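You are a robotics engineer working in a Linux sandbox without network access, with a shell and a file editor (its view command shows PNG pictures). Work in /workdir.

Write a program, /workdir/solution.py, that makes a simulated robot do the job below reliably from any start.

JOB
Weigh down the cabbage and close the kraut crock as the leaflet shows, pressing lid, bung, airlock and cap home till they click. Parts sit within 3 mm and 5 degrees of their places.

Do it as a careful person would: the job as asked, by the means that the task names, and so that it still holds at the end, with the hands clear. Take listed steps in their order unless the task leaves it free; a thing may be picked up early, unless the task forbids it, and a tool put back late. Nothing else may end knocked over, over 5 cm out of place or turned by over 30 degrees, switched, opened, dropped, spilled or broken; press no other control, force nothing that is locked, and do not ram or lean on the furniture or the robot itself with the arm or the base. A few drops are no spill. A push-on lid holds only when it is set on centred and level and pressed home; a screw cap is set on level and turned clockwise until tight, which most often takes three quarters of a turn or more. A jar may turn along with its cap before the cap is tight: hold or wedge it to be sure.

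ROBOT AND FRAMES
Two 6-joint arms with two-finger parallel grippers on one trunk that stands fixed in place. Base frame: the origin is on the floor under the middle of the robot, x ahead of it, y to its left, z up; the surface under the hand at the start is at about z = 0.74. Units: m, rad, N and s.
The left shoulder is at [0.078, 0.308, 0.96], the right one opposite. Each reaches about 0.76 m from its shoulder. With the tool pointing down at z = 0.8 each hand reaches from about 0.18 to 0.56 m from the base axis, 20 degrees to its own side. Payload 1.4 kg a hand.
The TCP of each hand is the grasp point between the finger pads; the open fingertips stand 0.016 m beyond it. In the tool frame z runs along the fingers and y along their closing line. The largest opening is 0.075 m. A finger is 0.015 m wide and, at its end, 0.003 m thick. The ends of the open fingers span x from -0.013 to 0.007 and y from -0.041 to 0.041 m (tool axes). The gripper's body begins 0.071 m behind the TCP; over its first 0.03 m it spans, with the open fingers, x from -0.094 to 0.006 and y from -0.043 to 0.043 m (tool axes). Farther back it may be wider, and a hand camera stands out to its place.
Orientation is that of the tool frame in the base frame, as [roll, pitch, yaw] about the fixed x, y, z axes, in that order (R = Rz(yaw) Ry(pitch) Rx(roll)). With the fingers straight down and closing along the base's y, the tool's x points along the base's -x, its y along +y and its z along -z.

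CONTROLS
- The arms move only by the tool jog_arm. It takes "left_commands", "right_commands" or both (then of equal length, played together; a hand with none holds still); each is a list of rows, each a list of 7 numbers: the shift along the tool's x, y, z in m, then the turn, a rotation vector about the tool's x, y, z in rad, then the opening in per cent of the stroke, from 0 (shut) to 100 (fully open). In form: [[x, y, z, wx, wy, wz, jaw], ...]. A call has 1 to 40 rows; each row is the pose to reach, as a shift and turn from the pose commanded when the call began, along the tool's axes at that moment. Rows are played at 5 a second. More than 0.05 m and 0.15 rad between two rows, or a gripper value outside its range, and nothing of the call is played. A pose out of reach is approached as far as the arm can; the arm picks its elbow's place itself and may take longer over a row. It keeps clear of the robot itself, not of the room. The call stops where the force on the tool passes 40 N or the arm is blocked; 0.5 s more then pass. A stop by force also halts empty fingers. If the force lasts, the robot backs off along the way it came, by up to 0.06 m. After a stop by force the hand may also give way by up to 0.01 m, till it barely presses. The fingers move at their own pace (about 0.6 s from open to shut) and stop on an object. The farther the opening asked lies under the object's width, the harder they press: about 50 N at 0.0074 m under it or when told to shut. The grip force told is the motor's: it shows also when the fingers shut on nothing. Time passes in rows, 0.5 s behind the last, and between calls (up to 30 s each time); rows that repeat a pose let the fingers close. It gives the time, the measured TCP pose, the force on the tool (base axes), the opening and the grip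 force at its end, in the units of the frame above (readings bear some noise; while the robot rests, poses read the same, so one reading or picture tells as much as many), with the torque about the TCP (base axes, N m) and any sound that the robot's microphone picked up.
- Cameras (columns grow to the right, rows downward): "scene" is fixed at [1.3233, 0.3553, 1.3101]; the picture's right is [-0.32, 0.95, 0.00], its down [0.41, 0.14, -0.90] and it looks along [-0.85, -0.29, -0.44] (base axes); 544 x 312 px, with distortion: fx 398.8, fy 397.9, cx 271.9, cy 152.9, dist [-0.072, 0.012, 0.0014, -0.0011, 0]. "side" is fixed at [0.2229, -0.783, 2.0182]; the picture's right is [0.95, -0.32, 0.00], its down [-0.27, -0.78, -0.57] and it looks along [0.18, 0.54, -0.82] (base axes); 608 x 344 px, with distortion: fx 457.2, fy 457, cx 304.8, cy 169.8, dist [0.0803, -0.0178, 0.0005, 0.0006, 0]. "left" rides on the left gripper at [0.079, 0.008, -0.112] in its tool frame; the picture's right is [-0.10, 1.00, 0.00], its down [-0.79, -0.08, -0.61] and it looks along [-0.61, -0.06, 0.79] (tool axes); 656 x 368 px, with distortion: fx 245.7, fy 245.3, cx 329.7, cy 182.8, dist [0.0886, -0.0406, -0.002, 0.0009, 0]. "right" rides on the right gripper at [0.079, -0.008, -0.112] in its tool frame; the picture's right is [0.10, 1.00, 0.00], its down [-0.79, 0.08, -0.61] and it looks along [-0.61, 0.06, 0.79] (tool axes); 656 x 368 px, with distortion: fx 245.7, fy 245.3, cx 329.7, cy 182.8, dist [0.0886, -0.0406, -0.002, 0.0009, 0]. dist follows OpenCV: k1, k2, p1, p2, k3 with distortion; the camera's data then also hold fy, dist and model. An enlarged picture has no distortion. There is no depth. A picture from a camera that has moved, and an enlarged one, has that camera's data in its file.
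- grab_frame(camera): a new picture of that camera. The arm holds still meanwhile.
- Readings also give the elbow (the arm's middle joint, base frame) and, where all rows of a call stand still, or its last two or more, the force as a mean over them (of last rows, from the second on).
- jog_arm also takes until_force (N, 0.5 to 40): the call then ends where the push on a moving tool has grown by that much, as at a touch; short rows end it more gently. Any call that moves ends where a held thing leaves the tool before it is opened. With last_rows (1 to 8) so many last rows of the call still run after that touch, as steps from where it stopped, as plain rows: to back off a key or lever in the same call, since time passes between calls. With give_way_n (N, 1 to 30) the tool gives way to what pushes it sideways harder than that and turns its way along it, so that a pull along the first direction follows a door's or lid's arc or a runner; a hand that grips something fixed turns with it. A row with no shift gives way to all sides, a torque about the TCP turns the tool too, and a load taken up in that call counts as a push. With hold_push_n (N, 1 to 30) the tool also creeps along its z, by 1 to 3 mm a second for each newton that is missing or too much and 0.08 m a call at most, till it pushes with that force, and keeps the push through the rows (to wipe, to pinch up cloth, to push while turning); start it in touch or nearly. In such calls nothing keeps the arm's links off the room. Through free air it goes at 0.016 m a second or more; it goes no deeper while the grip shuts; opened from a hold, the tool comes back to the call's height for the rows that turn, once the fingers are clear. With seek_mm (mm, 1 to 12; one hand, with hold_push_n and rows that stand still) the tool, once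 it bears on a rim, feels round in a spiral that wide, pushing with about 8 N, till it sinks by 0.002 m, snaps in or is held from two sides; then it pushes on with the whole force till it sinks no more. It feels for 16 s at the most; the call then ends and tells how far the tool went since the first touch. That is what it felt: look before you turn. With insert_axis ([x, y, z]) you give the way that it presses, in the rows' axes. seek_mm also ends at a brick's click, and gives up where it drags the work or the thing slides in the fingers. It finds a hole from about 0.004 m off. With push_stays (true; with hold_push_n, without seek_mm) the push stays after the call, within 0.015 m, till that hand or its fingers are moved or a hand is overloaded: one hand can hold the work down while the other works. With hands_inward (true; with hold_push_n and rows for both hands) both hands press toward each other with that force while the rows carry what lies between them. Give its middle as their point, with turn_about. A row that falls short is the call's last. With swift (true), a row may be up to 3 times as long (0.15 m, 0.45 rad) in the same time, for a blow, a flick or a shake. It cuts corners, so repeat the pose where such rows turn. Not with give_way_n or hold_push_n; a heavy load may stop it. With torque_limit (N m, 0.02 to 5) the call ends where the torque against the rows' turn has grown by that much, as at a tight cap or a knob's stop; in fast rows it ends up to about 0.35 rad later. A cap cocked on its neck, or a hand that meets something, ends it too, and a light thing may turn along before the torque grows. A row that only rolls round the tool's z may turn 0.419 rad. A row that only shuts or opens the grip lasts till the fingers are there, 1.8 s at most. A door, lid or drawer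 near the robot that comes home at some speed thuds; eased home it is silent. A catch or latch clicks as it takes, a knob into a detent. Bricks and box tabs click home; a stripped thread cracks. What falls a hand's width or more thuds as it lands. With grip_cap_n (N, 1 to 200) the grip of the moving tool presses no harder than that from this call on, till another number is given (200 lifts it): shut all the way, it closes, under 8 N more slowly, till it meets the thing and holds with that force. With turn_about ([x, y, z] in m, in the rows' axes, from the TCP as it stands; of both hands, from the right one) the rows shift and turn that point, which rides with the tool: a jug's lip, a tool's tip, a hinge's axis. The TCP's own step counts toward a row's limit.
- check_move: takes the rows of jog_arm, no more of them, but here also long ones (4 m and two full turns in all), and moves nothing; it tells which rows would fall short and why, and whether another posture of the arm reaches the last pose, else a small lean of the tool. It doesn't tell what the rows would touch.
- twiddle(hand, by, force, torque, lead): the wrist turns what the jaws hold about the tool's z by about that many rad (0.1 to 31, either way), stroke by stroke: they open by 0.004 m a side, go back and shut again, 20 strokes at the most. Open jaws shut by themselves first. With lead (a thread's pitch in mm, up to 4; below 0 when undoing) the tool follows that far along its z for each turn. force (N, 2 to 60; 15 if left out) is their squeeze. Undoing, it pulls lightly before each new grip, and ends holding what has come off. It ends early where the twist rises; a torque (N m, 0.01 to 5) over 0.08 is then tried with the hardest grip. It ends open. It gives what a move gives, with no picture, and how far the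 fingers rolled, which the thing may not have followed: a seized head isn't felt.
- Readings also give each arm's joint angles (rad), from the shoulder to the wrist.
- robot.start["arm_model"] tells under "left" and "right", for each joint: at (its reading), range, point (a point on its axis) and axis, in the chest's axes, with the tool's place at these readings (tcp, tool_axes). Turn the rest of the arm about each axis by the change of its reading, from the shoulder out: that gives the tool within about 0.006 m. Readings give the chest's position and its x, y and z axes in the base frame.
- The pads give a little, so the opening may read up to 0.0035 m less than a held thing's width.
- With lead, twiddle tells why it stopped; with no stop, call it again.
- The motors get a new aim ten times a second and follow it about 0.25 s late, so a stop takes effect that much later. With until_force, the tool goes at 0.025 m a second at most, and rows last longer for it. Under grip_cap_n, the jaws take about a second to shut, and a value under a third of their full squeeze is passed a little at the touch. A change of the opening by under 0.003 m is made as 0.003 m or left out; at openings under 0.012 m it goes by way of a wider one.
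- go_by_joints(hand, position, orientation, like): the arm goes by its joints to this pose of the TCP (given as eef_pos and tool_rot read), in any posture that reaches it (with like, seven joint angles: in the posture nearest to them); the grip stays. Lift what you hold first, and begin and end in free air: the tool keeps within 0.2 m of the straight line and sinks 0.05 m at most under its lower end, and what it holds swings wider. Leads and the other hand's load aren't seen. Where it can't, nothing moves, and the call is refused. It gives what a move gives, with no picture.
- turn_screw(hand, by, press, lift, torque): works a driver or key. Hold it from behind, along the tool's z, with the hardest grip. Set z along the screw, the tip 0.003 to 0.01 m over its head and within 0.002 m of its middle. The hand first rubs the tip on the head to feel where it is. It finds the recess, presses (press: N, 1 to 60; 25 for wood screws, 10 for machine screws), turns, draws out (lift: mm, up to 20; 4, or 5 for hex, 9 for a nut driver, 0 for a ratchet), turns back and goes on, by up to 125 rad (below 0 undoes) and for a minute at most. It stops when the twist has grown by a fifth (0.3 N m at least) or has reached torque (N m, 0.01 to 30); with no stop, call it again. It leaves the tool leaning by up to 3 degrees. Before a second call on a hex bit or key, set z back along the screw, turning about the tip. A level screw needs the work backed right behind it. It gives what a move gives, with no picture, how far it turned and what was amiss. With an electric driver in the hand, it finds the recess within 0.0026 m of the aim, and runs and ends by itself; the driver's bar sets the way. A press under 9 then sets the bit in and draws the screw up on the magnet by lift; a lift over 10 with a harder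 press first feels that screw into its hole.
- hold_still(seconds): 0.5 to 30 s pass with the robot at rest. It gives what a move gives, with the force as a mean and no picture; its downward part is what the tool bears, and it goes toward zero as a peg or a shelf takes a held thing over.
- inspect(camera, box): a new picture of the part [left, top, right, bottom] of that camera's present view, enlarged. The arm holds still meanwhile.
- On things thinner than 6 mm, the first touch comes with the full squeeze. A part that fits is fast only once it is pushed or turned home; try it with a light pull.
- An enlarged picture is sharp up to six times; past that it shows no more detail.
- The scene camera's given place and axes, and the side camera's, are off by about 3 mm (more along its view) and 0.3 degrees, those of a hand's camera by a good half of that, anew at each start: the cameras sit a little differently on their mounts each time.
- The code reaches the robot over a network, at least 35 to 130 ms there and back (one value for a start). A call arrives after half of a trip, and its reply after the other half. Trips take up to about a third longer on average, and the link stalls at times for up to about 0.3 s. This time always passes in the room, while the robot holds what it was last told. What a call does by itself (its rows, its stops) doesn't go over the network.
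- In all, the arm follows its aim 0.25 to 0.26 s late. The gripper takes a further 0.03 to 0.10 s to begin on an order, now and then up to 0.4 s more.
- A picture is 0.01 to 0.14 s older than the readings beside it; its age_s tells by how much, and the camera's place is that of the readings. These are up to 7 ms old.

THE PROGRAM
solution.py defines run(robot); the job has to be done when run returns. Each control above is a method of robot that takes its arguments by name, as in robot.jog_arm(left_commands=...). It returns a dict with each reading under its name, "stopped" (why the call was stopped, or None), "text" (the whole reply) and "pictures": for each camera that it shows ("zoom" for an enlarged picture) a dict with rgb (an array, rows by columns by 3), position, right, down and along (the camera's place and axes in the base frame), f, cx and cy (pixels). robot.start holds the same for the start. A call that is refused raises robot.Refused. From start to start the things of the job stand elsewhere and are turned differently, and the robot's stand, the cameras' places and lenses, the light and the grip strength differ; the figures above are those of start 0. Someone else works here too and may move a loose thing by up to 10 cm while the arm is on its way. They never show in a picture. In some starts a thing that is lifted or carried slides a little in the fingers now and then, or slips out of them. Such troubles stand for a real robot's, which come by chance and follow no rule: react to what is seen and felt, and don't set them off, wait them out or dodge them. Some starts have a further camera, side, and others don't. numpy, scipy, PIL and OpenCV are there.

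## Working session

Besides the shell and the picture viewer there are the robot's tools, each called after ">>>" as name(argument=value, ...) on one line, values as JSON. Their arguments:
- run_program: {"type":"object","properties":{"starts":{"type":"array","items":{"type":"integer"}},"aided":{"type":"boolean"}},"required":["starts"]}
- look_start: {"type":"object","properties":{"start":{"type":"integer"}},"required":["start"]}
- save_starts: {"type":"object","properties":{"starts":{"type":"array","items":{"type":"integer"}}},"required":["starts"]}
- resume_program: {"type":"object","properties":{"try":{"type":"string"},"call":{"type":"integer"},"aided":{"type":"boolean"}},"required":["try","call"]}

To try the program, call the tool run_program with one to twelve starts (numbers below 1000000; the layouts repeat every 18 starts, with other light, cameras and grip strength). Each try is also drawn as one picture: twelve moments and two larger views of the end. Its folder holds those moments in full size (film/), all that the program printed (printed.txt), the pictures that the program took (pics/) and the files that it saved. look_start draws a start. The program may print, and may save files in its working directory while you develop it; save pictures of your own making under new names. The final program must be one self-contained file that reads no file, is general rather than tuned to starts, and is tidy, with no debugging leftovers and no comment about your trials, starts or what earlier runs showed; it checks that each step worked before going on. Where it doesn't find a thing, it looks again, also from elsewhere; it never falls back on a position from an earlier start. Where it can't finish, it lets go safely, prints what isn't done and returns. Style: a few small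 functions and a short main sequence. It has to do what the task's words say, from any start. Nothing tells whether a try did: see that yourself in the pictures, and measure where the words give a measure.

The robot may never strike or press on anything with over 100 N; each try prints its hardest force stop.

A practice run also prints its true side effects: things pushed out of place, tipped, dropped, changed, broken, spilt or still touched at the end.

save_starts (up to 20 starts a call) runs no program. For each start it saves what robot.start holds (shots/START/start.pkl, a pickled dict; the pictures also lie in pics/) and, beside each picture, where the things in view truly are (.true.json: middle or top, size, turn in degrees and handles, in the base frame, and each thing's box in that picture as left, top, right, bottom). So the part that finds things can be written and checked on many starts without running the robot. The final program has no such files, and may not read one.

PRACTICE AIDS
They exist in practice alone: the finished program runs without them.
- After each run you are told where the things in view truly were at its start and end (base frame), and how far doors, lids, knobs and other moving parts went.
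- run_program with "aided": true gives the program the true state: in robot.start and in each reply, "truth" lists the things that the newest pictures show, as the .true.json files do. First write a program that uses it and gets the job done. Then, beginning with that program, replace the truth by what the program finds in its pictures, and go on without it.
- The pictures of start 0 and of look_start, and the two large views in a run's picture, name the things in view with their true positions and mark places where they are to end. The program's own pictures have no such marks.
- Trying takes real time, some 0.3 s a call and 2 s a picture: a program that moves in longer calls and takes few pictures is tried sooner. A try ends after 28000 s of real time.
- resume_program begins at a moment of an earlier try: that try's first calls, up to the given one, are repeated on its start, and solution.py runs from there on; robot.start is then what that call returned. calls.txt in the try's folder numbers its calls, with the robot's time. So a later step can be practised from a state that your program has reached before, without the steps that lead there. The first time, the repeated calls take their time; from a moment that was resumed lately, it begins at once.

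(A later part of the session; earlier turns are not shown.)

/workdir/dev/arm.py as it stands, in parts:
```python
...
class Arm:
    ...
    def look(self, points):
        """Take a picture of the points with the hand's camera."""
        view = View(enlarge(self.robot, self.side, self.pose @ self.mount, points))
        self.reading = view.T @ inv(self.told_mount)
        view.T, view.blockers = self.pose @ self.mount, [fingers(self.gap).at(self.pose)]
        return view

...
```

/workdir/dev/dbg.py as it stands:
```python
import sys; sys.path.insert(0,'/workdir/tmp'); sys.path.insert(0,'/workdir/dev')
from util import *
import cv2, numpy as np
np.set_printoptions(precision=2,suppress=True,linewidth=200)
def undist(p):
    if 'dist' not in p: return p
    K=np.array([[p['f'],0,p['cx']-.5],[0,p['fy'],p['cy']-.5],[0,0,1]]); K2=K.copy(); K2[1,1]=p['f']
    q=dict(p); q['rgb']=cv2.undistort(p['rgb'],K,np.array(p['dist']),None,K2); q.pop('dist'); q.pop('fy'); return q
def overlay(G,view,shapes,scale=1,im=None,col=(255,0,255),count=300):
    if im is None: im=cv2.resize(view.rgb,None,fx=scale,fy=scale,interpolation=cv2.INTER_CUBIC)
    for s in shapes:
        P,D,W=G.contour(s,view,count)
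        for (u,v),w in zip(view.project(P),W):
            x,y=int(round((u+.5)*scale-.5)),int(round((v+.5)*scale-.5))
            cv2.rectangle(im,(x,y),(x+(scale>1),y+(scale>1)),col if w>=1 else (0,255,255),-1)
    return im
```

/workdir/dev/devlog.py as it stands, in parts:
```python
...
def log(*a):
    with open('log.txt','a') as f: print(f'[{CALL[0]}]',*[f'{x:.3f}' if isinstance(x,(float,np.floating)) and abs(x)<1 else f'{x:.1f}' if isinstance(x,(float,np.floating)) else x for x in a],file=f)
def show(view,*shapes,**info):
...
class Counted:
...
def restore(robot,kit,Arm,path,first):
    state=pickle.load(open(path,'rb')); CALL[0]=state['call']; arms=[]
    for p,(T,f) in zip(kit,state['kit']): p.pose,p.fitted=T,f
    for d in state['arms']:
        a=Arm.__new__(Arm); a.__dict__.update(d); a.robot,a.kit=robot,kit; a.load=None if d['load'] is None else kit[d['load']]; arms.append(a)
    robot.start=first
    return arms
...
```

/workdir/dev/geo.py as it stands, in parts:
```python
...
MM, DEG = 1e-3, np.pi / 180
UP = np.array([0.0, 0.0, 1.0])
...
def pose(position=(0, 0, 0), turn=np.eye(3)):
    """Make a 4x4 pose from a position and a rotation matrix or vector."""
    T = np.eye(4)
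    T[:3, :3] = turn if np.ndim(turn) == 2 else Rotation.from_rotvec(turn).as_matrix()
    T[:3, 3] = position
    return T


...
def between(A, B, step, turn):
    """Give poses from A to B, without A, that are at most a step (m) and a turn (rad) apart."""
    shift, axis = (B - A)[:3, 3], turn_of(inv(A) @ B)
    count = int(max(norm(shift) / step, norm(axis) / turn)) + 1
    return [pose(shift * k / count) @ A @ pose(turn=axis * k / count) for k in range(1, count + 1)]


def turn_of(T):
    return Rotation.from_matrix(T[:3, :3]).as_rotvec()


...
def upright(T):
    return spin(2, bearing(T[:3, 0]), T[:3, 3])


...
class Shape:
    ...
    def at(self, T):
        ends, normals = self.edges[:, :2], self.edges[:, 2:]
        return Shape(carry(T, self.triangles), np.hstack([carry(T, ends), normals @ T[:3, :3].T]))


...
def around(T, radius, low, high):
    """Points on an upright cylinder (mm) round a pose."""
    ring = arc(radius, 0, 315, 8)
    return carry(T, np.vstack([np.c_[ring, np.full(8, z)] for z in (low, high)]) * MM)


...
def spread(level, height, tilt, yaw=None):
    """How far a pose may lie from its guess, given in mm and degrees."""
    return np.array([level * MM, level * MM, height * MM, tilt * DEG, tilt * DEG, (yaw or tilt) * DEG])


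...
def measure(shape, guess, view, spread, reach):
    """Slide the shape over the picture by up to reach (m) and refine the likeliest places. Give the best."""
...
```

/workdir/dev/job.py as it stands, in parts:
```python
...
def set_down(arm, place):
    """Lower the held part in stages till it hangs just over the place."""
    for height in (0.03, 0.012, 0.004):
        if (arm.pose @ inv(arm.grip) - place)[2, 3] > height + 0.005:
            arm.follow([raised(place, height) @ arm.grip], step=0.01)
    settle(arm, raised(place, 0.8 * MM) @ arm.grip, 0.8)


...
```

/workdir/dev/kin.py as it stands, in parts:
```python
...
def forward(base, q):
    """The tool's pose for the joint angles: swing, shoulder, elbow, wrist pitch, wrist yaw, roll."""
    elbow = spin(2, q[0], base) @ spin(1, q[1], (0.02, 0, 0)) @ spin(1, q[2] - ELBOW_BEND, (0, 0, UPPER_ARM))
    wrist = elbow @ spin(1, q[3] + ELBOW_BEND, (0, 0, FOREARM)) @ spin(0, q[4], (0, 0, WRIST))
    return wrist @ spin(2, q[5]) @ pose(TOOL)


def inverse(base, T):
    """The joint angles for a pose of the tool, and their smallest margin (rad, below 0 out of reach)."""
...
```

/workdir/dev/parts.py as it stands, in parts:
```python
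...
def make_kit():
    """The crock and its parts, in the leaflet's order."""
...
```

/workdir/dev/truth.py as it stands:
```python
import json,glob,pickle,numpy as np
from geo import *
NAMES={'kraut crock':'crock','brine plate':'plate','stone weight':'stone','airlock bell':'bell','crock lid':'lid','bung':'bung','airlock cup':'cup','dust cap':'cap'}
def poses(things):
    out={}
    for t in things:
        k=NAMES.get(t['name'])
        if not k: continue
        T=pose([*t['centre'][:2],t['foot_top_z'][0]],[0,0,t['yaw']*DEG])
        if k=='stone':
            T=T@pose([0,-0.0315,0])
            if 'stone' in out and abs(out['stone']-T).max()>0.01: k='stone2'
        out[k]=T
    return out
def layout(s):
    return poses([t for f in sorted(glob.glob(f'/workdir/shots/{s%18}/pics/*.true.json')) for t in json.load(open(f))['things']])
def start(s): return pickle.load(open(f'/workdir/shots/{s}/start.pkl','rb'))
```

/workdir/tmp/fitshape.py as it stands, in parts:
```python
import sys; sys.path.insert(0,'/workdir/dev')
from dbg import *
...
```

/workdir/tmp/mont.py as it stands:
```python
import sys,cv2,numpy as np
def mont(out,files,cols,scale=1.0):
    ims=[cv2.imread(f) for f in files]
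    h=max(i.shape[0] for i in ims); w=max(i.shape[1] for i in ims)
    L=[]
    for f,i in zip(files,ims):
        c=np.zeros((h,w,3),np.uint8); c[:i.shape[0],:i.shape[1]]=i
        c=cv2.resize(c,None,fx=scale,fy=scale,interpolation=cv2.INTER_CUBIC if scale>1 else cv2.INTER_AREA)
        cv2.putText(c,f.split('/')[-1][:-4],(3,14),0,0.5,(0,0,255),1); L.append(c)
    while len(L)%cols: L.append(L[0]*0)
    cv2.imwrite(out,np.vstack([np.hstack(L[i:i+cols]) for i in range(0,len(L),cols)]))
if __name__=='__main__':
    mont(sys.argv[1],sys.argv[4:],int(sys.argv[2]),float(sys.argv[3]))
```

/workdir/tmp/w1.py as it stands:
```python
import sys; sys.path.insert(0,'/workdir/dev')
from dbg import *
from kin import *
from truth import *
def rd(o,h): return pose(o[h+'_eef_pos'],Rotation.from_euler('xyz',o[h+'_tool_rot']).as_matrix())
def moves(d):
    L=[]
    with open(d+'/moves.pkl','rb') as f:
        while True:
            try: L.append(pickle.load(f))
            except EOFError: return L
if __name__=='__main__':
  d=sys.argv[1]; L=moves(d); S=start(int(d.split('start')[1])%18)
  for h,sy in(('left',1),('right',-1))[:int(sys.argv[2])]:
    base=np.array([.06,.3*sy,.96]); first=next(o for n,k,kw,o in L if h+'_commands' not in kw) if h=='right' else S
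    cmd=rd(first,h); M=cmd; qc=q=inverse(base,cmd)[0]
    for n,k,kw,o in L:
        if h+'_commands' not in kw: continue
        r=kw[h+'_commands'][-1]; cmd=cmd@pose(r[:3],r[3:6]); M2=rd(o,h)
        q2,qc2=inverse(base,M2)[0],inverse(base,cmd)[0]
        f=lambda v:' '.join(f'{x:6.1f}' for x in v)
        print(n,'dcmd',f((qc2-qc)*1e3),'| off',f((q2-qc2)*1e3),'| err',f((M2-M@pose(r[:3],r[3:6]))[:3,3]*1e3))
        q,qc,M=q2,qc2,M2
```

```bash
cd /workdir && cat runs/017_start1/log.txt | cut -c1-220; cat runs/017_start1/printed.txt
```

```text
[141] plan lid right 45.0 0.042 5.7 [522.3 -34.4 892.7]
[143] sight lid [ 1.66 -4.17  1.59] [-0.36  0.02 -0.21] 0.826 0.018
[145] sight lid [-0.09  0.29  0.64] [-0.41 -0.    0.31] 0.847 0.019
[148]  settle 1 [-0.49 -0.17 -1.18]
[149] grip lid 40.6 44.2 [ 0.41  0.42 -0.79]
[151] sight lid [-0.05  0.67  0.45] [-0.42  0.12  0.11] 0.846 0.019
[151] checkpoint holding lid
[154]  stack right [-0.97  1.4  -0.51] [-0.04 -0.02  0.  ] 0.821
[155]  stack left [ 0.58  0.08 -1.64] [-0.05 -0.08 -0.  ] 0.775
[155]  held [-0.19  0.31 -0.03] [ 0.03 -0.03  0.51] 0.741 miss [ 1.87 -2.46  0.39] [-0.33 -0.1   0.35]
[156]  settle 0 [ 0.03  0.1  -0.85]
[157]  stack right [-0.14  0.8   0.32] [-0.02 -0.01 -0.  ] 0.870
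[158]  stack left [ 0.76 -0.77 -1.97] [-0.05 -0.11 -0.  ] 0.777
[158]  held [0.28 0.   0.32] [-0.02  0.09  0.27] 0.742 miss [ 0.5  -0.89 -0.86] [-0.4   0.    0.75]
[158] checkpoint aligned lid
[164]  settle 4 [-0.11 -0.52 -0.22]
[165] down [ -0.43   0.01 156.79] [-0.16 -0.1 ] [0.7, 0.1, -1.9] 40.6 
[166] down [  0.78  -0.77 155.59] [-0.16 -0.1 ] [-1.2, -0.9, -1.4] 40.6 
[167] push 8 [  1.87  -1.68 150.63] [-0.86 -0.34] [-2.1, -0.1, 6.0] 40.6 
[168] push 14 [  1.98  -1.93 148.09] [-1.89 -0.25] [-7.1, -1.7, 14.1] 40.6 heard: snap
[170] back [  0.47  -1.62 148.58] [-0.23  0.2 ] [-5.8, -4.0, 6.1] 40.6 
[170] seat [  0.47  -1.62 148.58]
[174] placed [  6.16   3.6  142.14] [-0.46  1.77 30.92] 0.668
[174] checkpoint fitted lid
[174] plan bung right 40.0 0.032 5.1 [521.21 -32.18 914.51]
[177] sight bung [ 2.24  0.12 -0.2 ] [ 0.01 -0.03  0.15] 0.813 0.126
[179] sight bung [-0.03 -1.37  0.76] [-0.02  0.07 -0.03] 0.789 0.041
[182]  settle 1 [ 0.12 -0.05  1.45]
[183] grip bung 27.3 20.9 [0.02 0.15 0.66]
[185] sight bung [ 3.72  2.78 -1.09] [ 1.65 -0.48 -0.02] 0.463 0.234
[185] checkpoint holding bung
[188]  stack right [-5.15 -4.69 -0.48] [ 0.06 -0.05 -0.  ] 0.744
[189]  stack left [-0.32  2.4  -0.82] [-0.07 -0.06  0.  ] 0.708
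[189]  held [-1.65 -2.93  1.38] [-1.13 -0.23 -0.67] 0.640 miss [5.28 2.13 2.71] [-1.26 -0.22 -0.67]
[191]  settle 1 [-0.09 -0.27  0.31]
[192]  stack right [ 0.13 -0.83  0.79] [ 0.07 -0.07  0.  ] 0.719
[193]  stack left [-0.49  3.43 -1.47] [-0.07 -0.04  0.01] 0.680
[193]  held [0.04 0.14 0.77] [-0.13 -0.1  -0.36] 0.660 miss [-0.15  0.8   0.3 ] [ 0.   -0.18 -0.05]
[193] checkpoint aligned bung
[199]  settle 4 [ 0.5  -0.29  1.14]
[200] down [ -0.48  -0.11 185.55] [ 0.29 -0.16] [-1.6, -0.7, 0.7] 30.4 
[201] down [  0.99   1.74 184.88] [-0.37 -0.38] [-1.6, -0.1, 6.5] 30.2 
[202] down [  4.26   3.67 182.64] [-1.22 -0.99] [-3.6, -1.5, 6.6] 30.2 
[203] push 8 [  6.12   4.66 181.88] [-1.68 -1.27] [-1.6, 0.1, 8.7] 30.2 
[204] push 14 [ 10.46   7.49 176.12] [-3.   -2.21] [-3.1, -2.8, 13.4] 30.2 
[205] push 20 [ 10.28   7.11 174.17] [-4.71 -3.58] [-5.6, -3.5, 17.1] 30.2 
[206] push 26 [  9.04   5.28 169.02] [-7.61 -5.77] [-6.0, -2.7, 20.5] 30.2 
[207] push 30 [  6.53   4.38 156.52] [-10.5   -7.93] [-7.4, -4.6, 24.2] 30.2 heard: snap
[209] back [  0.93   1.88 158.47] [1.87 0.53] [-3.6, -2.0, 21.6] 30.2 
[209] seat [  0.93   1.88 158.47]
[213] placed [  3.75   2.22 174.21] [-0.6   1.58 31.09] 0.890
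[213] checkpoint fitted bung
[213] plan cup right 40.0 0.036 5.1 [516.19 -37.7  920.82]
[216] sight cup [-0.07 -2.06 -0.05] [-0.33  0.38  0.56] 0.605 0.056
[218] sight cup [-0.17  0.61  0.65] [-0.29  0.36  1.34] 0.661 0.059
[221]  settle 1 [ 0.24 -0.59  0.41]
[222] grip cup 35.1 21.6 [ 0.04 -0.19  0.62]
[224] sight cup [ 0.49 -0.06  1.31] [-0.24  0.31 -0.14] 0.633 0.055
[224] checkpoint holding cup
[227]  stack right [-0.2   1.07  0.17] [0.01 0.02 0.  ] 0.672
[228]  stack left [-0.28  2.09 -1.29] [ 0.02 -0.01  0.01] 0.581
[228]  held [-0.5  -0.18  0.53] [-0.34  0.31  0.27] 0.572 miss [-0.48 -3.01 -0.16] [-0.49  0.36  0.1 ]
[229]  settle 0 [ 0.5   0.48 -0.35]
[230]  stack right [-0.9   1.11 -0.19] [ 0.01  0.01 -0.  ] 0.659
[231]  stack left [ 0.54  1.16 -1.13] [-0.01 -0.01  0.  ] 0.578
[231]  held [-0.22  0.21  0.67] [ 0.08 -0.15 -0.16] 0.546 miss [ 1.41 -0.55  0.52] [-0.09 -0.43  0.1 ]
[232]  settle 0 [ 0.   -0.75  0.88]
[233]  stack right [ 0.19 -0.07 -0.33] [0.02 0.03 0.  ] 0.642
[234]  stack left [ 0.43  1.04 -0.93] [ 0.   -0.03  0.  ] 0.592
[234]  held [0.15 0.02 0.42] [-0.18  0.27 -0.18] 0.538 miss [ 0.03 -0.61  1.63] [-0.1   0.2  -0.39]
[234] checkpoint aligned cup
[240]  settle 4 [-0.09  0.01 -1.44]
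[241] down [  0.51  -1.03 201.17] [-0.09 -0.06] [1.2, 0.5, 3.1] 35.1 stops so far: 1, the hardest at 46 N
[242] down [  1.03   1.11 199.61] [-0.75 -0.32] [-2.0, -0.5, 7.4] 35.1 stops so far: 1, the hardest at 46 N
[243] down [  4.89   2.25 198.24] [-1.29 -0.65] [-2.8, -1.7, 8.1] 35.1 stops so far: 1, the hardest at 46 N
[244] down [ 12.08   7.41 196.14] [-3.09 -1.88] [-1.9, -1.5, 11.8] 35.4 stops so far: 1, the hardest at 46 N
[245] down [ 14.5    8.24 192.83] [-3.02 -1.98] [-0.1, 0.0, 12.5] 35.4 stops so far: 1, the hardest at 46 N
[246] push 8 [ 14.63   8.61 193.98] [-2.72 -1.71] [1.3, 0.8, 8.6] 35.4 stops so far: 1, the hardest at 46 N
[247] push 14 [ 17.17  10.04 188.42] [-3.04 -1.94] [1.4, 1.1, 7.2] 35.4 stops so far: 1, the hardest at 46 N
[248] push 20 [ 17.34   9.71 185.41] [-4.38 -2.63] [-1.5, -1.0, 18.5] 35.4 stops so far: 1, the hardest at 46 N
[249] push 26 [ 17.74   8.48 179.44] [-7.12 -4.27] [-0.9, -1.5, 20.4] 35.4 stops so far: 1, the hardest at 46 N
[250] push 30 [ 18.9    9.31 174.33] [-10.35  -6.54] [-2.8, -1.1, 24.9] 35.4 stops so far: 1, the hardest at 46 N
[251] push 30 [ 18.75   9.26 171.85] [-12.84  -8.04] [-3.7, -1.6, 26.1] 35.4 stops so far: 1, the hardest at 46 N
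[253] back [ -2.05  -2.99 151.45] [2.75 1.96] [3.1, 2.6, 21.5] 34.8 heard: snap
stops so far: 1, the hardest at 46 N
[253] seat [ -2.05  -2.99 151.45]
[257] placed [  6.67   3.7  178.13] [-0.54  0.71 31.  ] 0.605
[257] checkpoint fitted cup
[257] plan bell right 50.0 0.023 5.4 [515.27 -35.59 966.47]
[260] sight bell [ 0.75 -3.38 -0.51] [-0.41  0.14  0.24] 0.904 0.244
[262] sight bell [0.11 0.2  0.59] [-0.41  0.09  0.49] 0.901 0.168
[265]  settle 1 [ 0.36  0.76 -0.24]
[266] grip bell 22.0 21.4 [ 0.46  0.56 -1.04]
[268] sight bell [0.89 1.96 0.89] [ 1.45 -0.43 -0.4 ] 0.885 0.307
[268] checkpoint holding bell
[271]  stack right [ 1.71 -1.05 -0.63] [-0.02 -0.06 -0.  ] 0.613
[272]  stack left [-0.55  1.33 -0.76] [ 0.05 -0.11  0.  ] 0.503
[272]  held [ 1.03  0.96 -0.29] [-0.23  0.73 -0.89] 0.813 miss [-3.15  2.12 -1.17] [-0.55  0.92 -0.56]
[273]  settle 0 [0.42 0.27 0.06]
[274]  stack right [ 1.06 -1.13 -0.1 ] [ 0.01 -0.04 -0.  ] 0.599
[275]  stack left [-1.66  2.44 -0.69] [ 0.06 -0.12  0.  ] 0.552
[275]  held [0.47 0.04 0.23] [0.02 0.07 0.15] 0.776 miss [-0.36  1.27  0.35] [-0.15  0.3  -0.08]
[275] checkpoint aligned bell
[284]  settle 4 [3.3  1.87 4.51]
[284] seat [  3.83   2.31 230.41]
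[288] placed [ -2.68   5.23 201.18] [-0.9  -0.73 31.15] 0.462
[288] checkpoint fitted bell
[288] plan cap right 45.0 0.043 5.3 [518.04 -37.77 984.73]
[291] sight cap [ 1.01 -2.38 -0.5 ] [-0.3   0.14  0.22] 0.842 0.167
[293] sight cap [-0.6  -1.3   0.83] [-0.4  0.1  0. ] 0.825 0.166
[296]  settle 1 [-0.32  0.05 -0.18]
[297] grip cap 41.5 21.1 [ 0.59  0.45 -0.08]
[299] sight cap [ 2.94 -0.05 -0.79] [-0.81  0.1  -0.14] 0.785 0.268
[299] checkpoint holding cap
[302]  stack right [-2.64 -1.04  1.26] [-0.06 -0.02 -0.02] 0.527
[303]  stack left [ 1.27  3.37 -2.42] [ 0.07 -0.    0.  ] 0.397
[303]  held [-0.81 -0.33  0.63] [0.13 0.28 0.18] 0.856 miss [-0.02  0.45 -1.4 ] [0.04 0.34 0.22]
[304]  settle 0 [-0.17  0.82 -0.63]
[305]  stack right [-1.27  0.3   0.87] [-0.12  0.01 -0.01] 0.521
[306]  stack left [ 1.68  2.38 -3.01] [ 0.35 -0.12  0.01] 0.343
[306]  held [0.32 0.17 0.27] [ 0.35  0.06 -0.04] 0.835 miss [ 1.34  0.74 -1.25] [0.39 0.26 0.24]
[308]  settle 1 [ 0.16 -0.69  1.14]
[309]  stack right [-0.42  1.68 -0.98] [-0.02  0.   -0.  ] 0.489
[310]  stack left [ 2.15  3.03 -1.11] [0.11 0.06 0.  ] 0.310
[310]  held [-0.66 -0.03  0.27] [-0.47  0.03  0.72] 0.793 miss [ 0.01 -2.43  2.41] [-0.55 -0.23  0.71]
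[313]  settle 2 [ 0.8   0.31 -0.46]
[314]  stack right [-0.31 -0.25  0.19] [-0.06 -0.04 -0.01] 0.482
[315]  stack left [ 2.24  4.   -0.97] [0.04 0.09 0.  ] 0.399
[315]  held [-0.69 -0.4   0.58] [-0.07  0.18  0.69] 0.728 miss [ 0.44  0.1  -0.07] [-0.2   0.15  0.49]
[315] checkpoint aligned cap
[318]  settle 2 [-0.25  0.21 -0.26]
[319] down [  0.65  -0.56 256.56] [-0.24 -0.15] [0.6, 0.9, 2.0] 41.5 stops so far: 2, the hardest at 46 N
[320] down [  1.67  -0.09 255.71] [-0.89 -0.57] [-0.6, -0.2, 5.2] 41.5 stops so far: 2, the hardest at 46 N
[321] down [  4.66   3.13 254.66] [-1.6  -0.97] [-3.0, -1.4, 6.1] 41.5 stops so far: 2, the hardest at 46 N
[322] push 8 [  8.06   4.51 252.84] [-2.5  -1.35] [-0.9, -0.5, 7.0] 41.5 stops so far: 2, the hardest at 46 N
[323] push 14 [ 14.44   7.36 247.04] [-4.56 -2.41] [-0.9, -0.4, 9.5] 41.5 stops so far: 2, the hardest at 46 N
[324] push 20 [ 21.15   9.2  242.44] [-7.78 -3.78] [-3.8, -2.8, 16.8] 41.5 stops so far: 2, the hardest at 46 N
[325] push 26 [ 25.05   9.4  236.3 ] [-11.82  -6.06] [-3.5, -3.0, 18.5] 41.5 stops so far: 2, the hardest at 46 N
[326] push 30 [ 31.87  11.14 223.27] [-15.56  -8.39] [-2.2, -1.6, 21.3] 41.8 stops so far: 2, the hardest at 46 N
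[327] push 30 [ 28.29   8.69 172.14] [-13.25  -7.23] [-0.3, -2.5, 18.4] 41.8 stops so far: 2, the hardest at 46 N
[329] back [ -5.36  -5.91 198.27] [8.17 4.66] [6.3, 2.1, -4.0] 41.2 stops so far: 2, the hardest at 46 N
[329] seat [ -5.36  -5.91 198.27]
[333] placed [ -3.47   3.45 243.54] [-0.69 -0.2  30.83] 0.362
[333] checkpoint fitted cap
```

View /workdir/runs/017_start1/film.png

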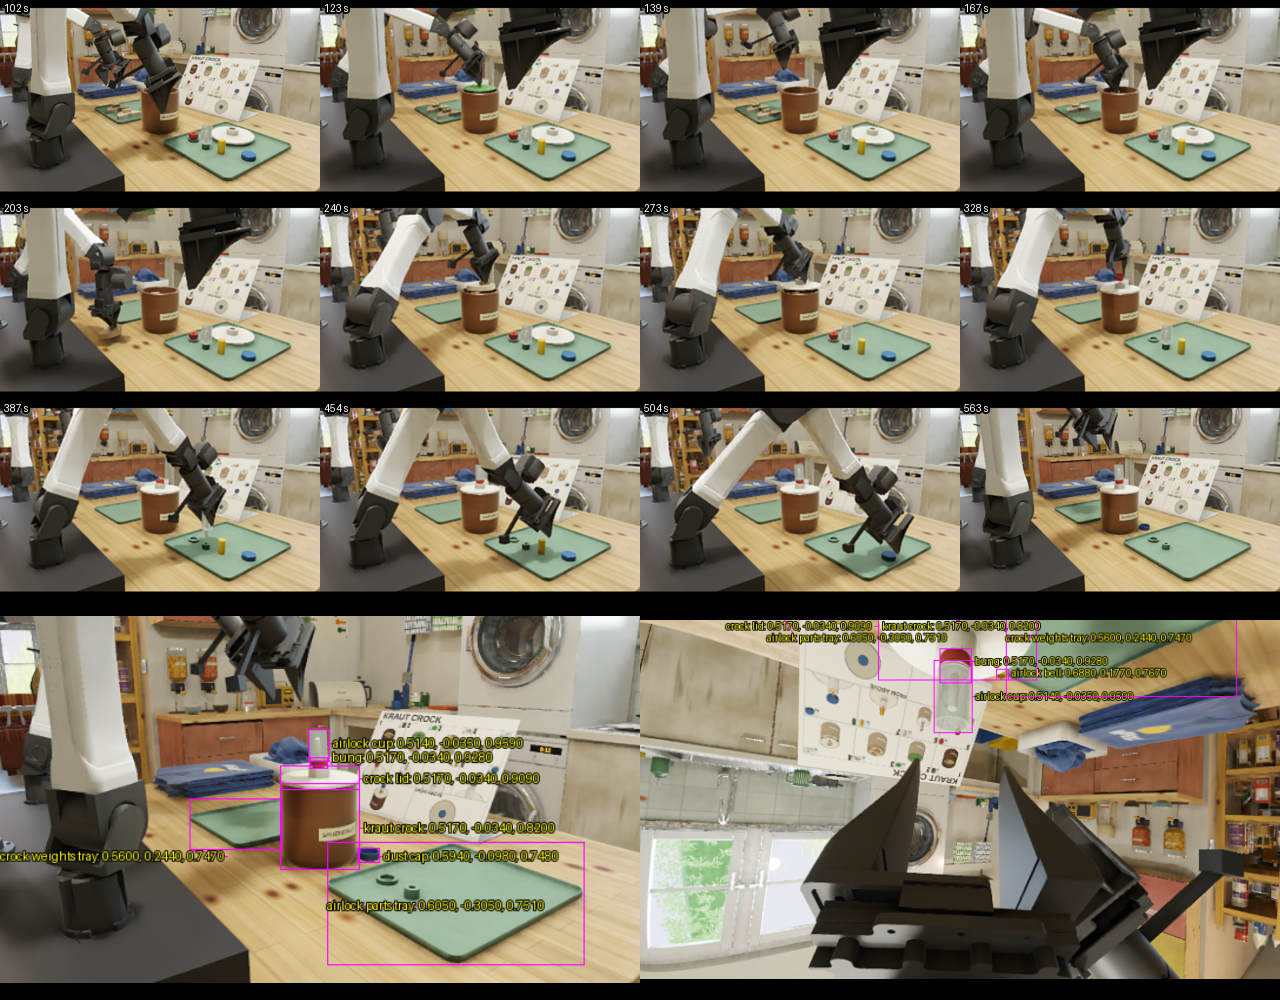

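```bash
cd /workdir && python3 - <<'EOF'
import sys; sys.path.insert(0,'tmp')
from w1 import *
for n,k,kw,o in moves('runs/017_start1'):
    if o['stopped']: print(n,o['stopped'],o['left_contact_force'],o['right_contact_force'])
EOF
ls runs/017_start1/pics | grep png | tr '\n' ' '; ls runs/017_start1/*.jpg | xargs -n1 basename | tr '\n' ' '; cd runs/017_start1; python3 ../../tmp/mont.py ../../tmp/m.png 3 0.66 v174*.jpg v179*.jpg v185*.jpg v193*.jpg v213*.jpg v224*.jpg v234*.jpg v257*.jpg
```

```text
210 stopped in row 2 (right hand): the force on the tool passed its limit at 46 N (the readings are from after the stop); the commanded pose is now the measured one [-0.1, 1.4, -0.8] [0.1, -0.2, 3.3]
285 stopped in row 2 (right hand): the force on the tool passed its limit at 40 N (the readings are from after the stop); the commanded pose is now the measured one [0.3, -0.3, -0.1] [-0.6, 0.0, 0.2]
171_zoom.png 173_zoom.png 175_zoom.png 181_zoom.png 185_zoom.png 186_zoom.png 188_zoom.png 189_zoom.png 201_zoom.png 206_zoom.png 210_zoom.png 212_zoom.png 218_zoom.png 222_zoom.png 223_zoom.png 226_zoom.png 227_zoom.png 243_zoom.png 249_zoom.png 252_zoom.png 254_zoom.png 261_zoom.png 264_zoom.png 265_zoom.png 267_zoom.png 268_zoom.png 270_zoom.png 271_zoom.png 291_zoom.png 296_zoom.png 299_zoom.png 301_zoom.png 308_zoom.png 311_zoom.png 312_zoom.png 314_zoom.png 315_zoom.png 329_zoom.png 332_zoom.png 335_zoom.png 341_zoom.png 344_zoom.png 345_zoom.png 347_zoom.png 348_zoom.png 352_zoom.png 353_zoom.png 357_zoom.png 358_zoom.png 371_zoom.png 377_zoom.png v143_001.jpg v145_002.jpg v151_003.jpg v154_004.jpg v155_005.jpg v155_006.jpg v155_007.jpg v157_008.jpg v158_009.jpg v158_010.jpg v158_011.jpg v174_012.jpg v177_013.jpg v179_014.jpg v185_015.jpg v188_016.jpg v189_017.jpg v189_018.jpg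 v189_019.jpg v192_020.jpg v193_021.jpg v193_022.jpg v193_023.jpg v213_024.jpg v216_025.jpg v218_026.jpg v224_027.jpg v227_028.jpg v228_029.jpg v228_030.jpg v228_031.jpg v230_032.jpg v231_033.jpg v231_034.jpg v231_035.jpg v233_036.jpg v234_037.jpg v234_038.jpg v234_039.jpg v257_040.jpg v260_041.jpg v262_042.jpg v268_043.jpg v271_044.jpg v272_045.jpg v272_046.jpg v272_047.jpg v274_048.jpg v275_049.jpg v275_050.jpg v275_051.jpg v288_052.jpg v291_053.jpg v293_054.jpg v299_055.jpg v302_056.jpg v303_057.jpg v303_058.jpg v303_059.jpg v305_060.jpg v306_061.jpg v306_062.jpg v306_063.jpg v309_064.jpg v310_065.jpg v310_066.jpg v310_067.jpg v314_068.jpg v315_069.jpg v315_070.jpg v315_071.jpg v333_072.jpg 
```

View /workdir/tmp/m.png

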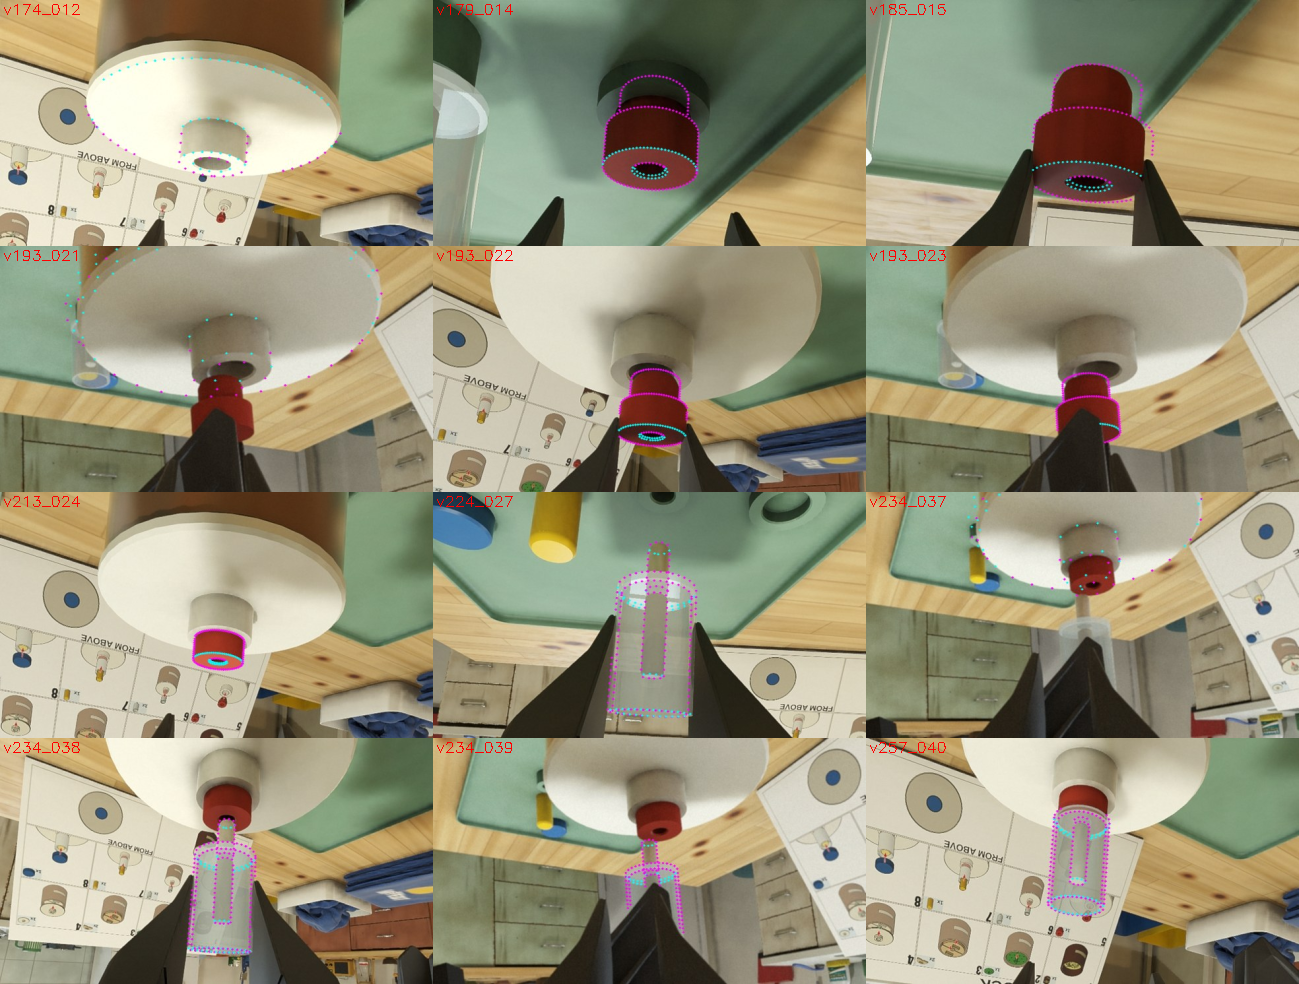

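```bash
cd /workdir/runs/017_start1; python3 ../../tmp/mont.py ../../tmp/m.png 3 0.66 pics/201_zoom.png pics/243_zoom.png pics/291_zoom.png pics/371_zoom.png v275_050.jpg v275_051.jpg v288_052.jpg v299_055.jpg v315_070.jpg v315_071.jpg v268_043.jpg v293_054.jpg; grep -A21 -E '^\[(207|209|210)\]' replies.txt | grep -E '^\[|right_(eef|tool|contact|mean|mom|joint)|heard|stopp' | cut -c1-200
```

```text
[207] jog_arm {'right_commands': 8, 'hold_push_n': 30, 'give_way_n': 2, 'insert_axis': [0.6660146434478035, 0.007090198561917886, 0.745904969682766]} 
right_eef_pos: [0.5137, -0.0387, 0.9343]
right_tool_rot: [-3.053, 0.939, -2.318]
right_contact_force: [-7.4, -4.6, 24.2]
right_mean force: [-6.71, -3.66, 22.33]
right_moment: [0.23, -0.08, -0.05]
right_joint angles: [0.48, 0.398, 0.0, 1.782, 0.033, 1.382, -0.204]
[209] jog_arm {'right_commands': 3} 
right_eef_pos: [0.5156, -0.0361, 0.9381]
right_tool_rot: [-3.133, 0.681, -2.381]
right_contact_force: [-3.6, -2.0, 21.6]
right_moment: [0.17, -0.17, 0.05]
right_joint angles: [0.492, 0.567, 0.0, 1.36, 0.55, 1.41, -0.211]
[210] jog_arm {'right_commands': 2} 
right_eef_pos: [0.5207, -0.033, 0.9449]
right_tool_rot: [-3.122, 0.716, -2.374]
right_contact_force: [0.1, -0.2, 3.3]
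right_mean force: [-4.37, -1.91, 22.3]
right_moment: [-0.06, -0.09, 0.03]
right_joint angles: [0.492, 0.559, 0.0, 1.363, 0.52, 1.41, -0.209]
```

View /workdir/tmp/m.png

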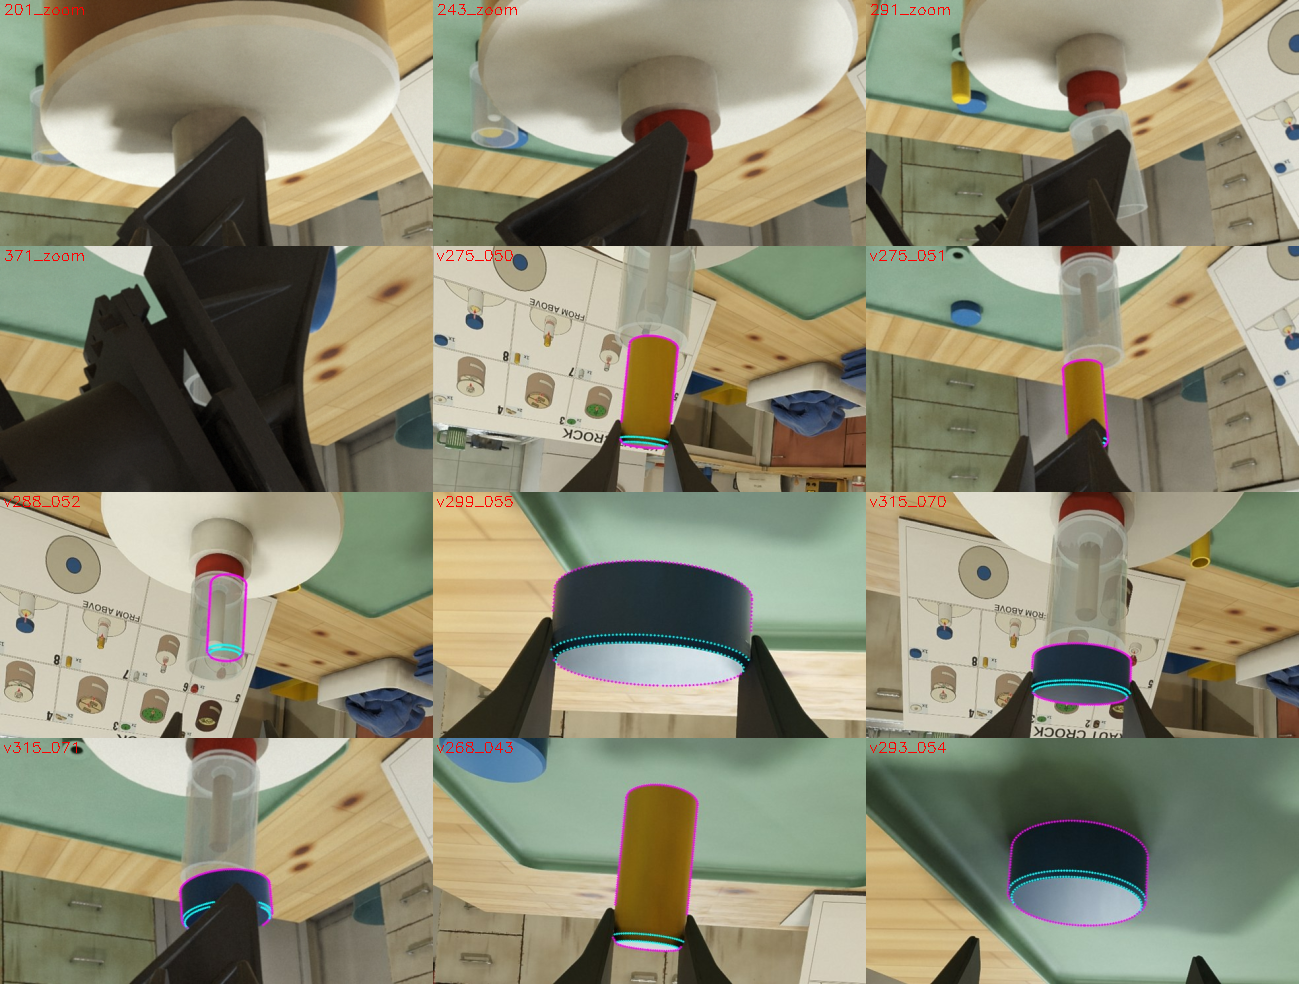

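```bash
cd /workdir && cat > solution.py <<'EOF'
import sys; sys.path.insert(0,'/workdir/dev')
from devlog import *
from job import *
import truth, job
def jac(arm,q):
    T=forward(arm.base,q); J=np.zeros((6,6))
    for i in range(6):
        U=forward(arm.base,q+1e-5*np.eye(6)[i]); J[:,i]=np.r_[(U-T)[:3,3],turn_of(U@inv(T))]/1e-5
    return J
def run(robot):
    robot=Counted(robot); kit=make_kit()
    arms=restore(robot,kit,Arm,'/workdir/runs/017_start1/cp_158.pkl',truth.start(1))
    arm=arms[1]; lid=kit[4]; crock=kit[0]
    place=pose(crock.pose[:3,3]+151*MM*UP,upright(arm.pose@inv(arm.grip))[:3,:3])
    set_down(arm,place)
    q0=inverse(arm.base,arm.reading)[0]; J=jac(arm,q0); cmd=arm.reading.copy()
    k=np.array([300,300,300,40,40,40.])
    out=[]
    for F in [(0,0,0),(0,0,4),(0,0,8),(0,0,12),(0,0,16),(0,0,20),(0,0,25),(0,0,30),(0,0,35),(0,0,40),(0,0,45),(0,0,50),(0,0,40),(0,0,30),(6,0,30),(-6,0,30),(0,6,30),(0,-6,30),(0,0,30),(0,0,20),(0,0,10),(0,0,0)]:
        qc=q0-J[:3].T@np.array(F)/k
        new=forward(arm.base,qc)
        r=arm.jog([inv(cmd)@T for T in between(cmd,new,0.01,0.05)]+[inv(cmd)@new]*2); cmd=new
        q=inverse(arm.base,arm.reading)[0]; W=np.r_[r['right_contact_force'],r['right_moment']]; tau=jac(arm,q).T@W
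        view=arm.look(around(crock.pose,90,60,200))
        view.blockers.append(lid.shape.at(place)); 
        S,qq=measure(lid.shape,place,replace_blockers(view),spread(10,10,5),0.015)
        show(view,lid.shape.at(S))
        true=place@inv(S)@arm.pose
        log(F,'W',W[:3],'cmd-read',(qc-q)*1e3,'tau',tau,'read',(q-q0)*1e3,'mm',(arm.reading-forward(arm.base,q0))[:3,3]*1e3,r['stopped'],r['text'].split('\n')[-1][:20],'| S',(S-place)[:3,3]*1e3,turn_of(S@inv(place))/DEG,qq)
        out.append((F,qc,q,W,tau,S,arm.pose))
        if r['stopped']: break
    pickle.dump(out,open('exp.pkl','wb'))
def replace_blockers(v):
    v=copy(v); v.blockers=v.blockers[:1]; return v
EOF
```

```text
(no output)
```

>>> resume_program(try="017_start1", call=158)

```text
start 1: the program ran to its end; ended at 301 s after 23 calls; force stops 1, the hardest at 41 N; side effects: kraut lid is still touched; picture: runs/018_start1/film.png
truly, at the start (base frame, m): kraut crock middle [0.521, -0.032, 0.82], turned -1.0 degrees; brine plate middle [0.632, 0.206, 0.762], turned -88.0 degrees; stone weight middle [0.474, 0.287, 0.761], turned 2.0 degrees; stone weight middle [0.477, 0.177, 0.761], turned 2.0 degrees; airlock bell middle [0.544, -0.333, 0.767], turned -122.0 degrees; crock lid middle [0.67, -0.275, 0.762], turned -90.0 degrees; bung middle [0.54, -0.21, 0.758], turned -90.0 degrees; airlock cup middle [0.53, -0.28, 0.783], turned -90.0 degrees; dust cap middle [0.585, -0.405, 0.752], turned -90.0 degrees; airlock parts tray middle [0.605, -0.305, 0.751], turned -90.0 degrees; crock weights tray middle [0.56, 0.244, 0.747], turned -88.0 degrees
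truly, at the end (base frame, m): kraut crock middle [0.521, -0.032, 0.82], turned -1.0 degrees; brine plate middle [0.521, -0.031, 0.863], turned -126.0 degrees; stone weight middle [0.519, -0.063, 0.866], turned 179.0 degrees; stone weight middle [0.52, 0.001, 0.866], turned -2.0 degrees; airlock bell middle [0.544, -0.333, 0.767], turned -122.0 degrees; crock lid middle [0.521, -0.032, 0.909], turned -60.0 degrees; bung middle [0.54, -0.21, 0.758], turned -90.0 degrees; airlock cup middle [0.53, -0.28, 0.783], turned -90.0 degrees; dust cap middle [0.585, -0.405, 0.752], turned -90.0 degrees; crock weights tray middle [0.56, 0.244, 0.747], turned -88.0 degrees; airlock parts tray middle [0.605, -0.305, 0.751], turned -90.0 degrees; kraut crock leaflet middle [0.907, 0.037, 0.873], turned -84.0 degrees
```

```bash
cd /workdir && cat runs/018_start1/log.txt | cut -c1-330
```

```text
[161]  settle 1 [ 0.2 -0.4  0.1]
[163] (0, 0, 0) W [-1.9 -1.2  1.2] cmd-read [0. 0. 0. 0. 0. 0.] tau [-0.03 -0.37  0.3   0.46  0.06 -0.08] read [0. 0. 0. 0. 0. 0.] mm [-0.01 -0.07  0.14] None chest axes: [[1.0, 0 | S [ 0.33 -0.32  1.05] [ 0.26 -0.18  0.02] 0.779
[165] (0, 0, 4) W [-0.7 -0.5  3.4] cmd-read [1.92 3.79 8.78 7.97 0.05 3.  ] tau [-0.03 -1.63 -0.98 -0.2   0.14 -0.09] read [-1.92  3.01 -3.72  5.43 -2.24 -3.  ] mm [ 0.37 -0.66 -0.67] None chest axes: [[1.0, 0 | S [ 0.59 -1.05  0.18] [0.03 0.08 0.07] 0.796
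[167] (0, 0, 8) W [-4.4 -1.6  8.7] cmd-read [ 2.23  5.34 19.45 15.87 -1.56  4.1 ] tau [ 0.45 -4.37 -2.18 -0.31  0.07  0.02] read [-2.23  8.26 -9.32 10.94 -2.83 -4.1 ] mm [ 0.49 -0.82 -2.2 ] None chest axes: [[1.0, 0 | S [ 0.52 -1.35 -1.33] [-0.18  0.32 -0.06] 0.802
[169] (0, 0, 12) W [-4.4 -2.4 14.5] cmd-read [ 2.34 11.65 19.25 34.54 -5.62  4.06] tau [ 0.13 -7.16 -4.1  -0.83  0.25 -0.05] read [-2.34  8.75 -4.07  5.67 -0.96 -4.05] mm [ 0.46 -1.14 -3.54] None chest axes: [[1.0, 0 | S [ 0.43 -1.72 -2.64] [-0.26  0.4   0.05] 0.811
[171] (0, 0, 16) W [-6.5 -3.1 17.5] cmd-read [  1.35  21.19  11.68  59.86 -12.41   4.53] tau [ 0.38 -8.7  -4.76 -0.91  0.22  0.01] read [-1.35  6.02  8.57 -6.23  3.64 -4.53] mm [-0.24 -1.97 -5.63] None heard: snap | S [-0.37 -2.51 -4.7 ] [-0.19  0.55 -0.05] 0.798
[173] (0, 0, 20) W [-9.8 -4.3 21.9] cmd-read [ 4.23 27.3  13.07 76.02 -8.58  7.62] tau [  0.7  -10.77  -5.47  -0.77   0.34  -0.11] read [-4.23  6.71 12.24 -8.99 -2.38 -7.61] mm [-0.3  -2.4  -6.42] None chest axes: [[1.0, 0 | S [-0.56 -2.96 -5.48] [-0.23  0.7   0.05] 0.808
[175] (0, 0, 25) W [-7.7 -3.8 22.5] cmd-read [  0.4   31.36  14.23 100.87 -17.32   8.06] tau [  0.56 -11.14  -6.21  -1.27   0.23  -0.15] read [ -0.4   11.15  17.41 -17.08   3.62  -8.06] mm [-0.88 -1.91 -9.52] None chest axes: [[1.0, 0 | S [-1.34 -2.66 -8.47] [-0.46  0.99  0.07] 0.790
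[177] (0, 0, 30) W [-11.2  -6.   26.4] cmd-read [  1.34  32.1   22.41 111.58 -17.33  10.26] tau [  0.41 -13.08  -6.65  -1.06   0.32   0.  ] read [ -1.34  18.91  15.56 -11.03   0.89 -10.25] mm [ -1.45  -2.41 -13.53] None chest axes: [[1.0, 0 | S [ -2.26  -3.3  -12.45] [-0.68  1.49  0.37] 0.804
[179] (0, 0, 35) W [-12.8  -6.7  29.5] cmd-read [  0.29  34.72  33.36 114.5  -21.49  11.18] tau [  0.62 -14.72  -7.45  -1.22   0.31  -0.03] read [ -0.29  24.8   10.93   2.81   2.31 -11.17] mm [ -3.15  -3.35 -17.01] None chest axes: [[1.0, 0 | S [ -1.75  -3.84 -15.63] [-1.52  3.72  0.07] 0.433
[181] (0, 0, 40) W [-9.1 -4.6 16.3] cmd-read [ -0.7   63.06  36.61 152.67 -32.65  16.16] tau [ 0.61 -8.16 -3.7  -0.35 -0.1   0.02] read [  0.7    4.97  14.01 -18.61  10.73 -16.14] mm [ 0.58 -1.69 -4.9 ] stopped in row 3 (right hand): the force on the tool passed its limit at 41 N (the readings are from after the stop); the comma
```

```bash
cd /workdir/runs/017_start1; python3 - <<'EOF'
import cv2
def c(f,box,s):
    im=cv2.imread(f)[::-1,::-1]; h,w=im.shape[:2]
    x0,y0,x1,y1=box; return cv2.resize(im[y0:y1,x0:x1],None,fx=s,fy=s,interpolation=cv2.INTER_CUBIC)
for i,(f,b) in enumerate([('pics/218_zoom.png',(210,0,450,368)),('pics/261_zoom.png',(200,0,440,368)),('pics/271_zoom.png',(200,0,440,368)),('pics/296_zoom.png',(200,0,440,368))]):
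    cv2.imwrite(f'../../tmp/o{i}.png',c(f,b,1.8))
EOF
cd ../../tmp; python3 mont.py m.png 4 1 o0.png o1.png o2.png o3.png
```

```text
(no output)
```

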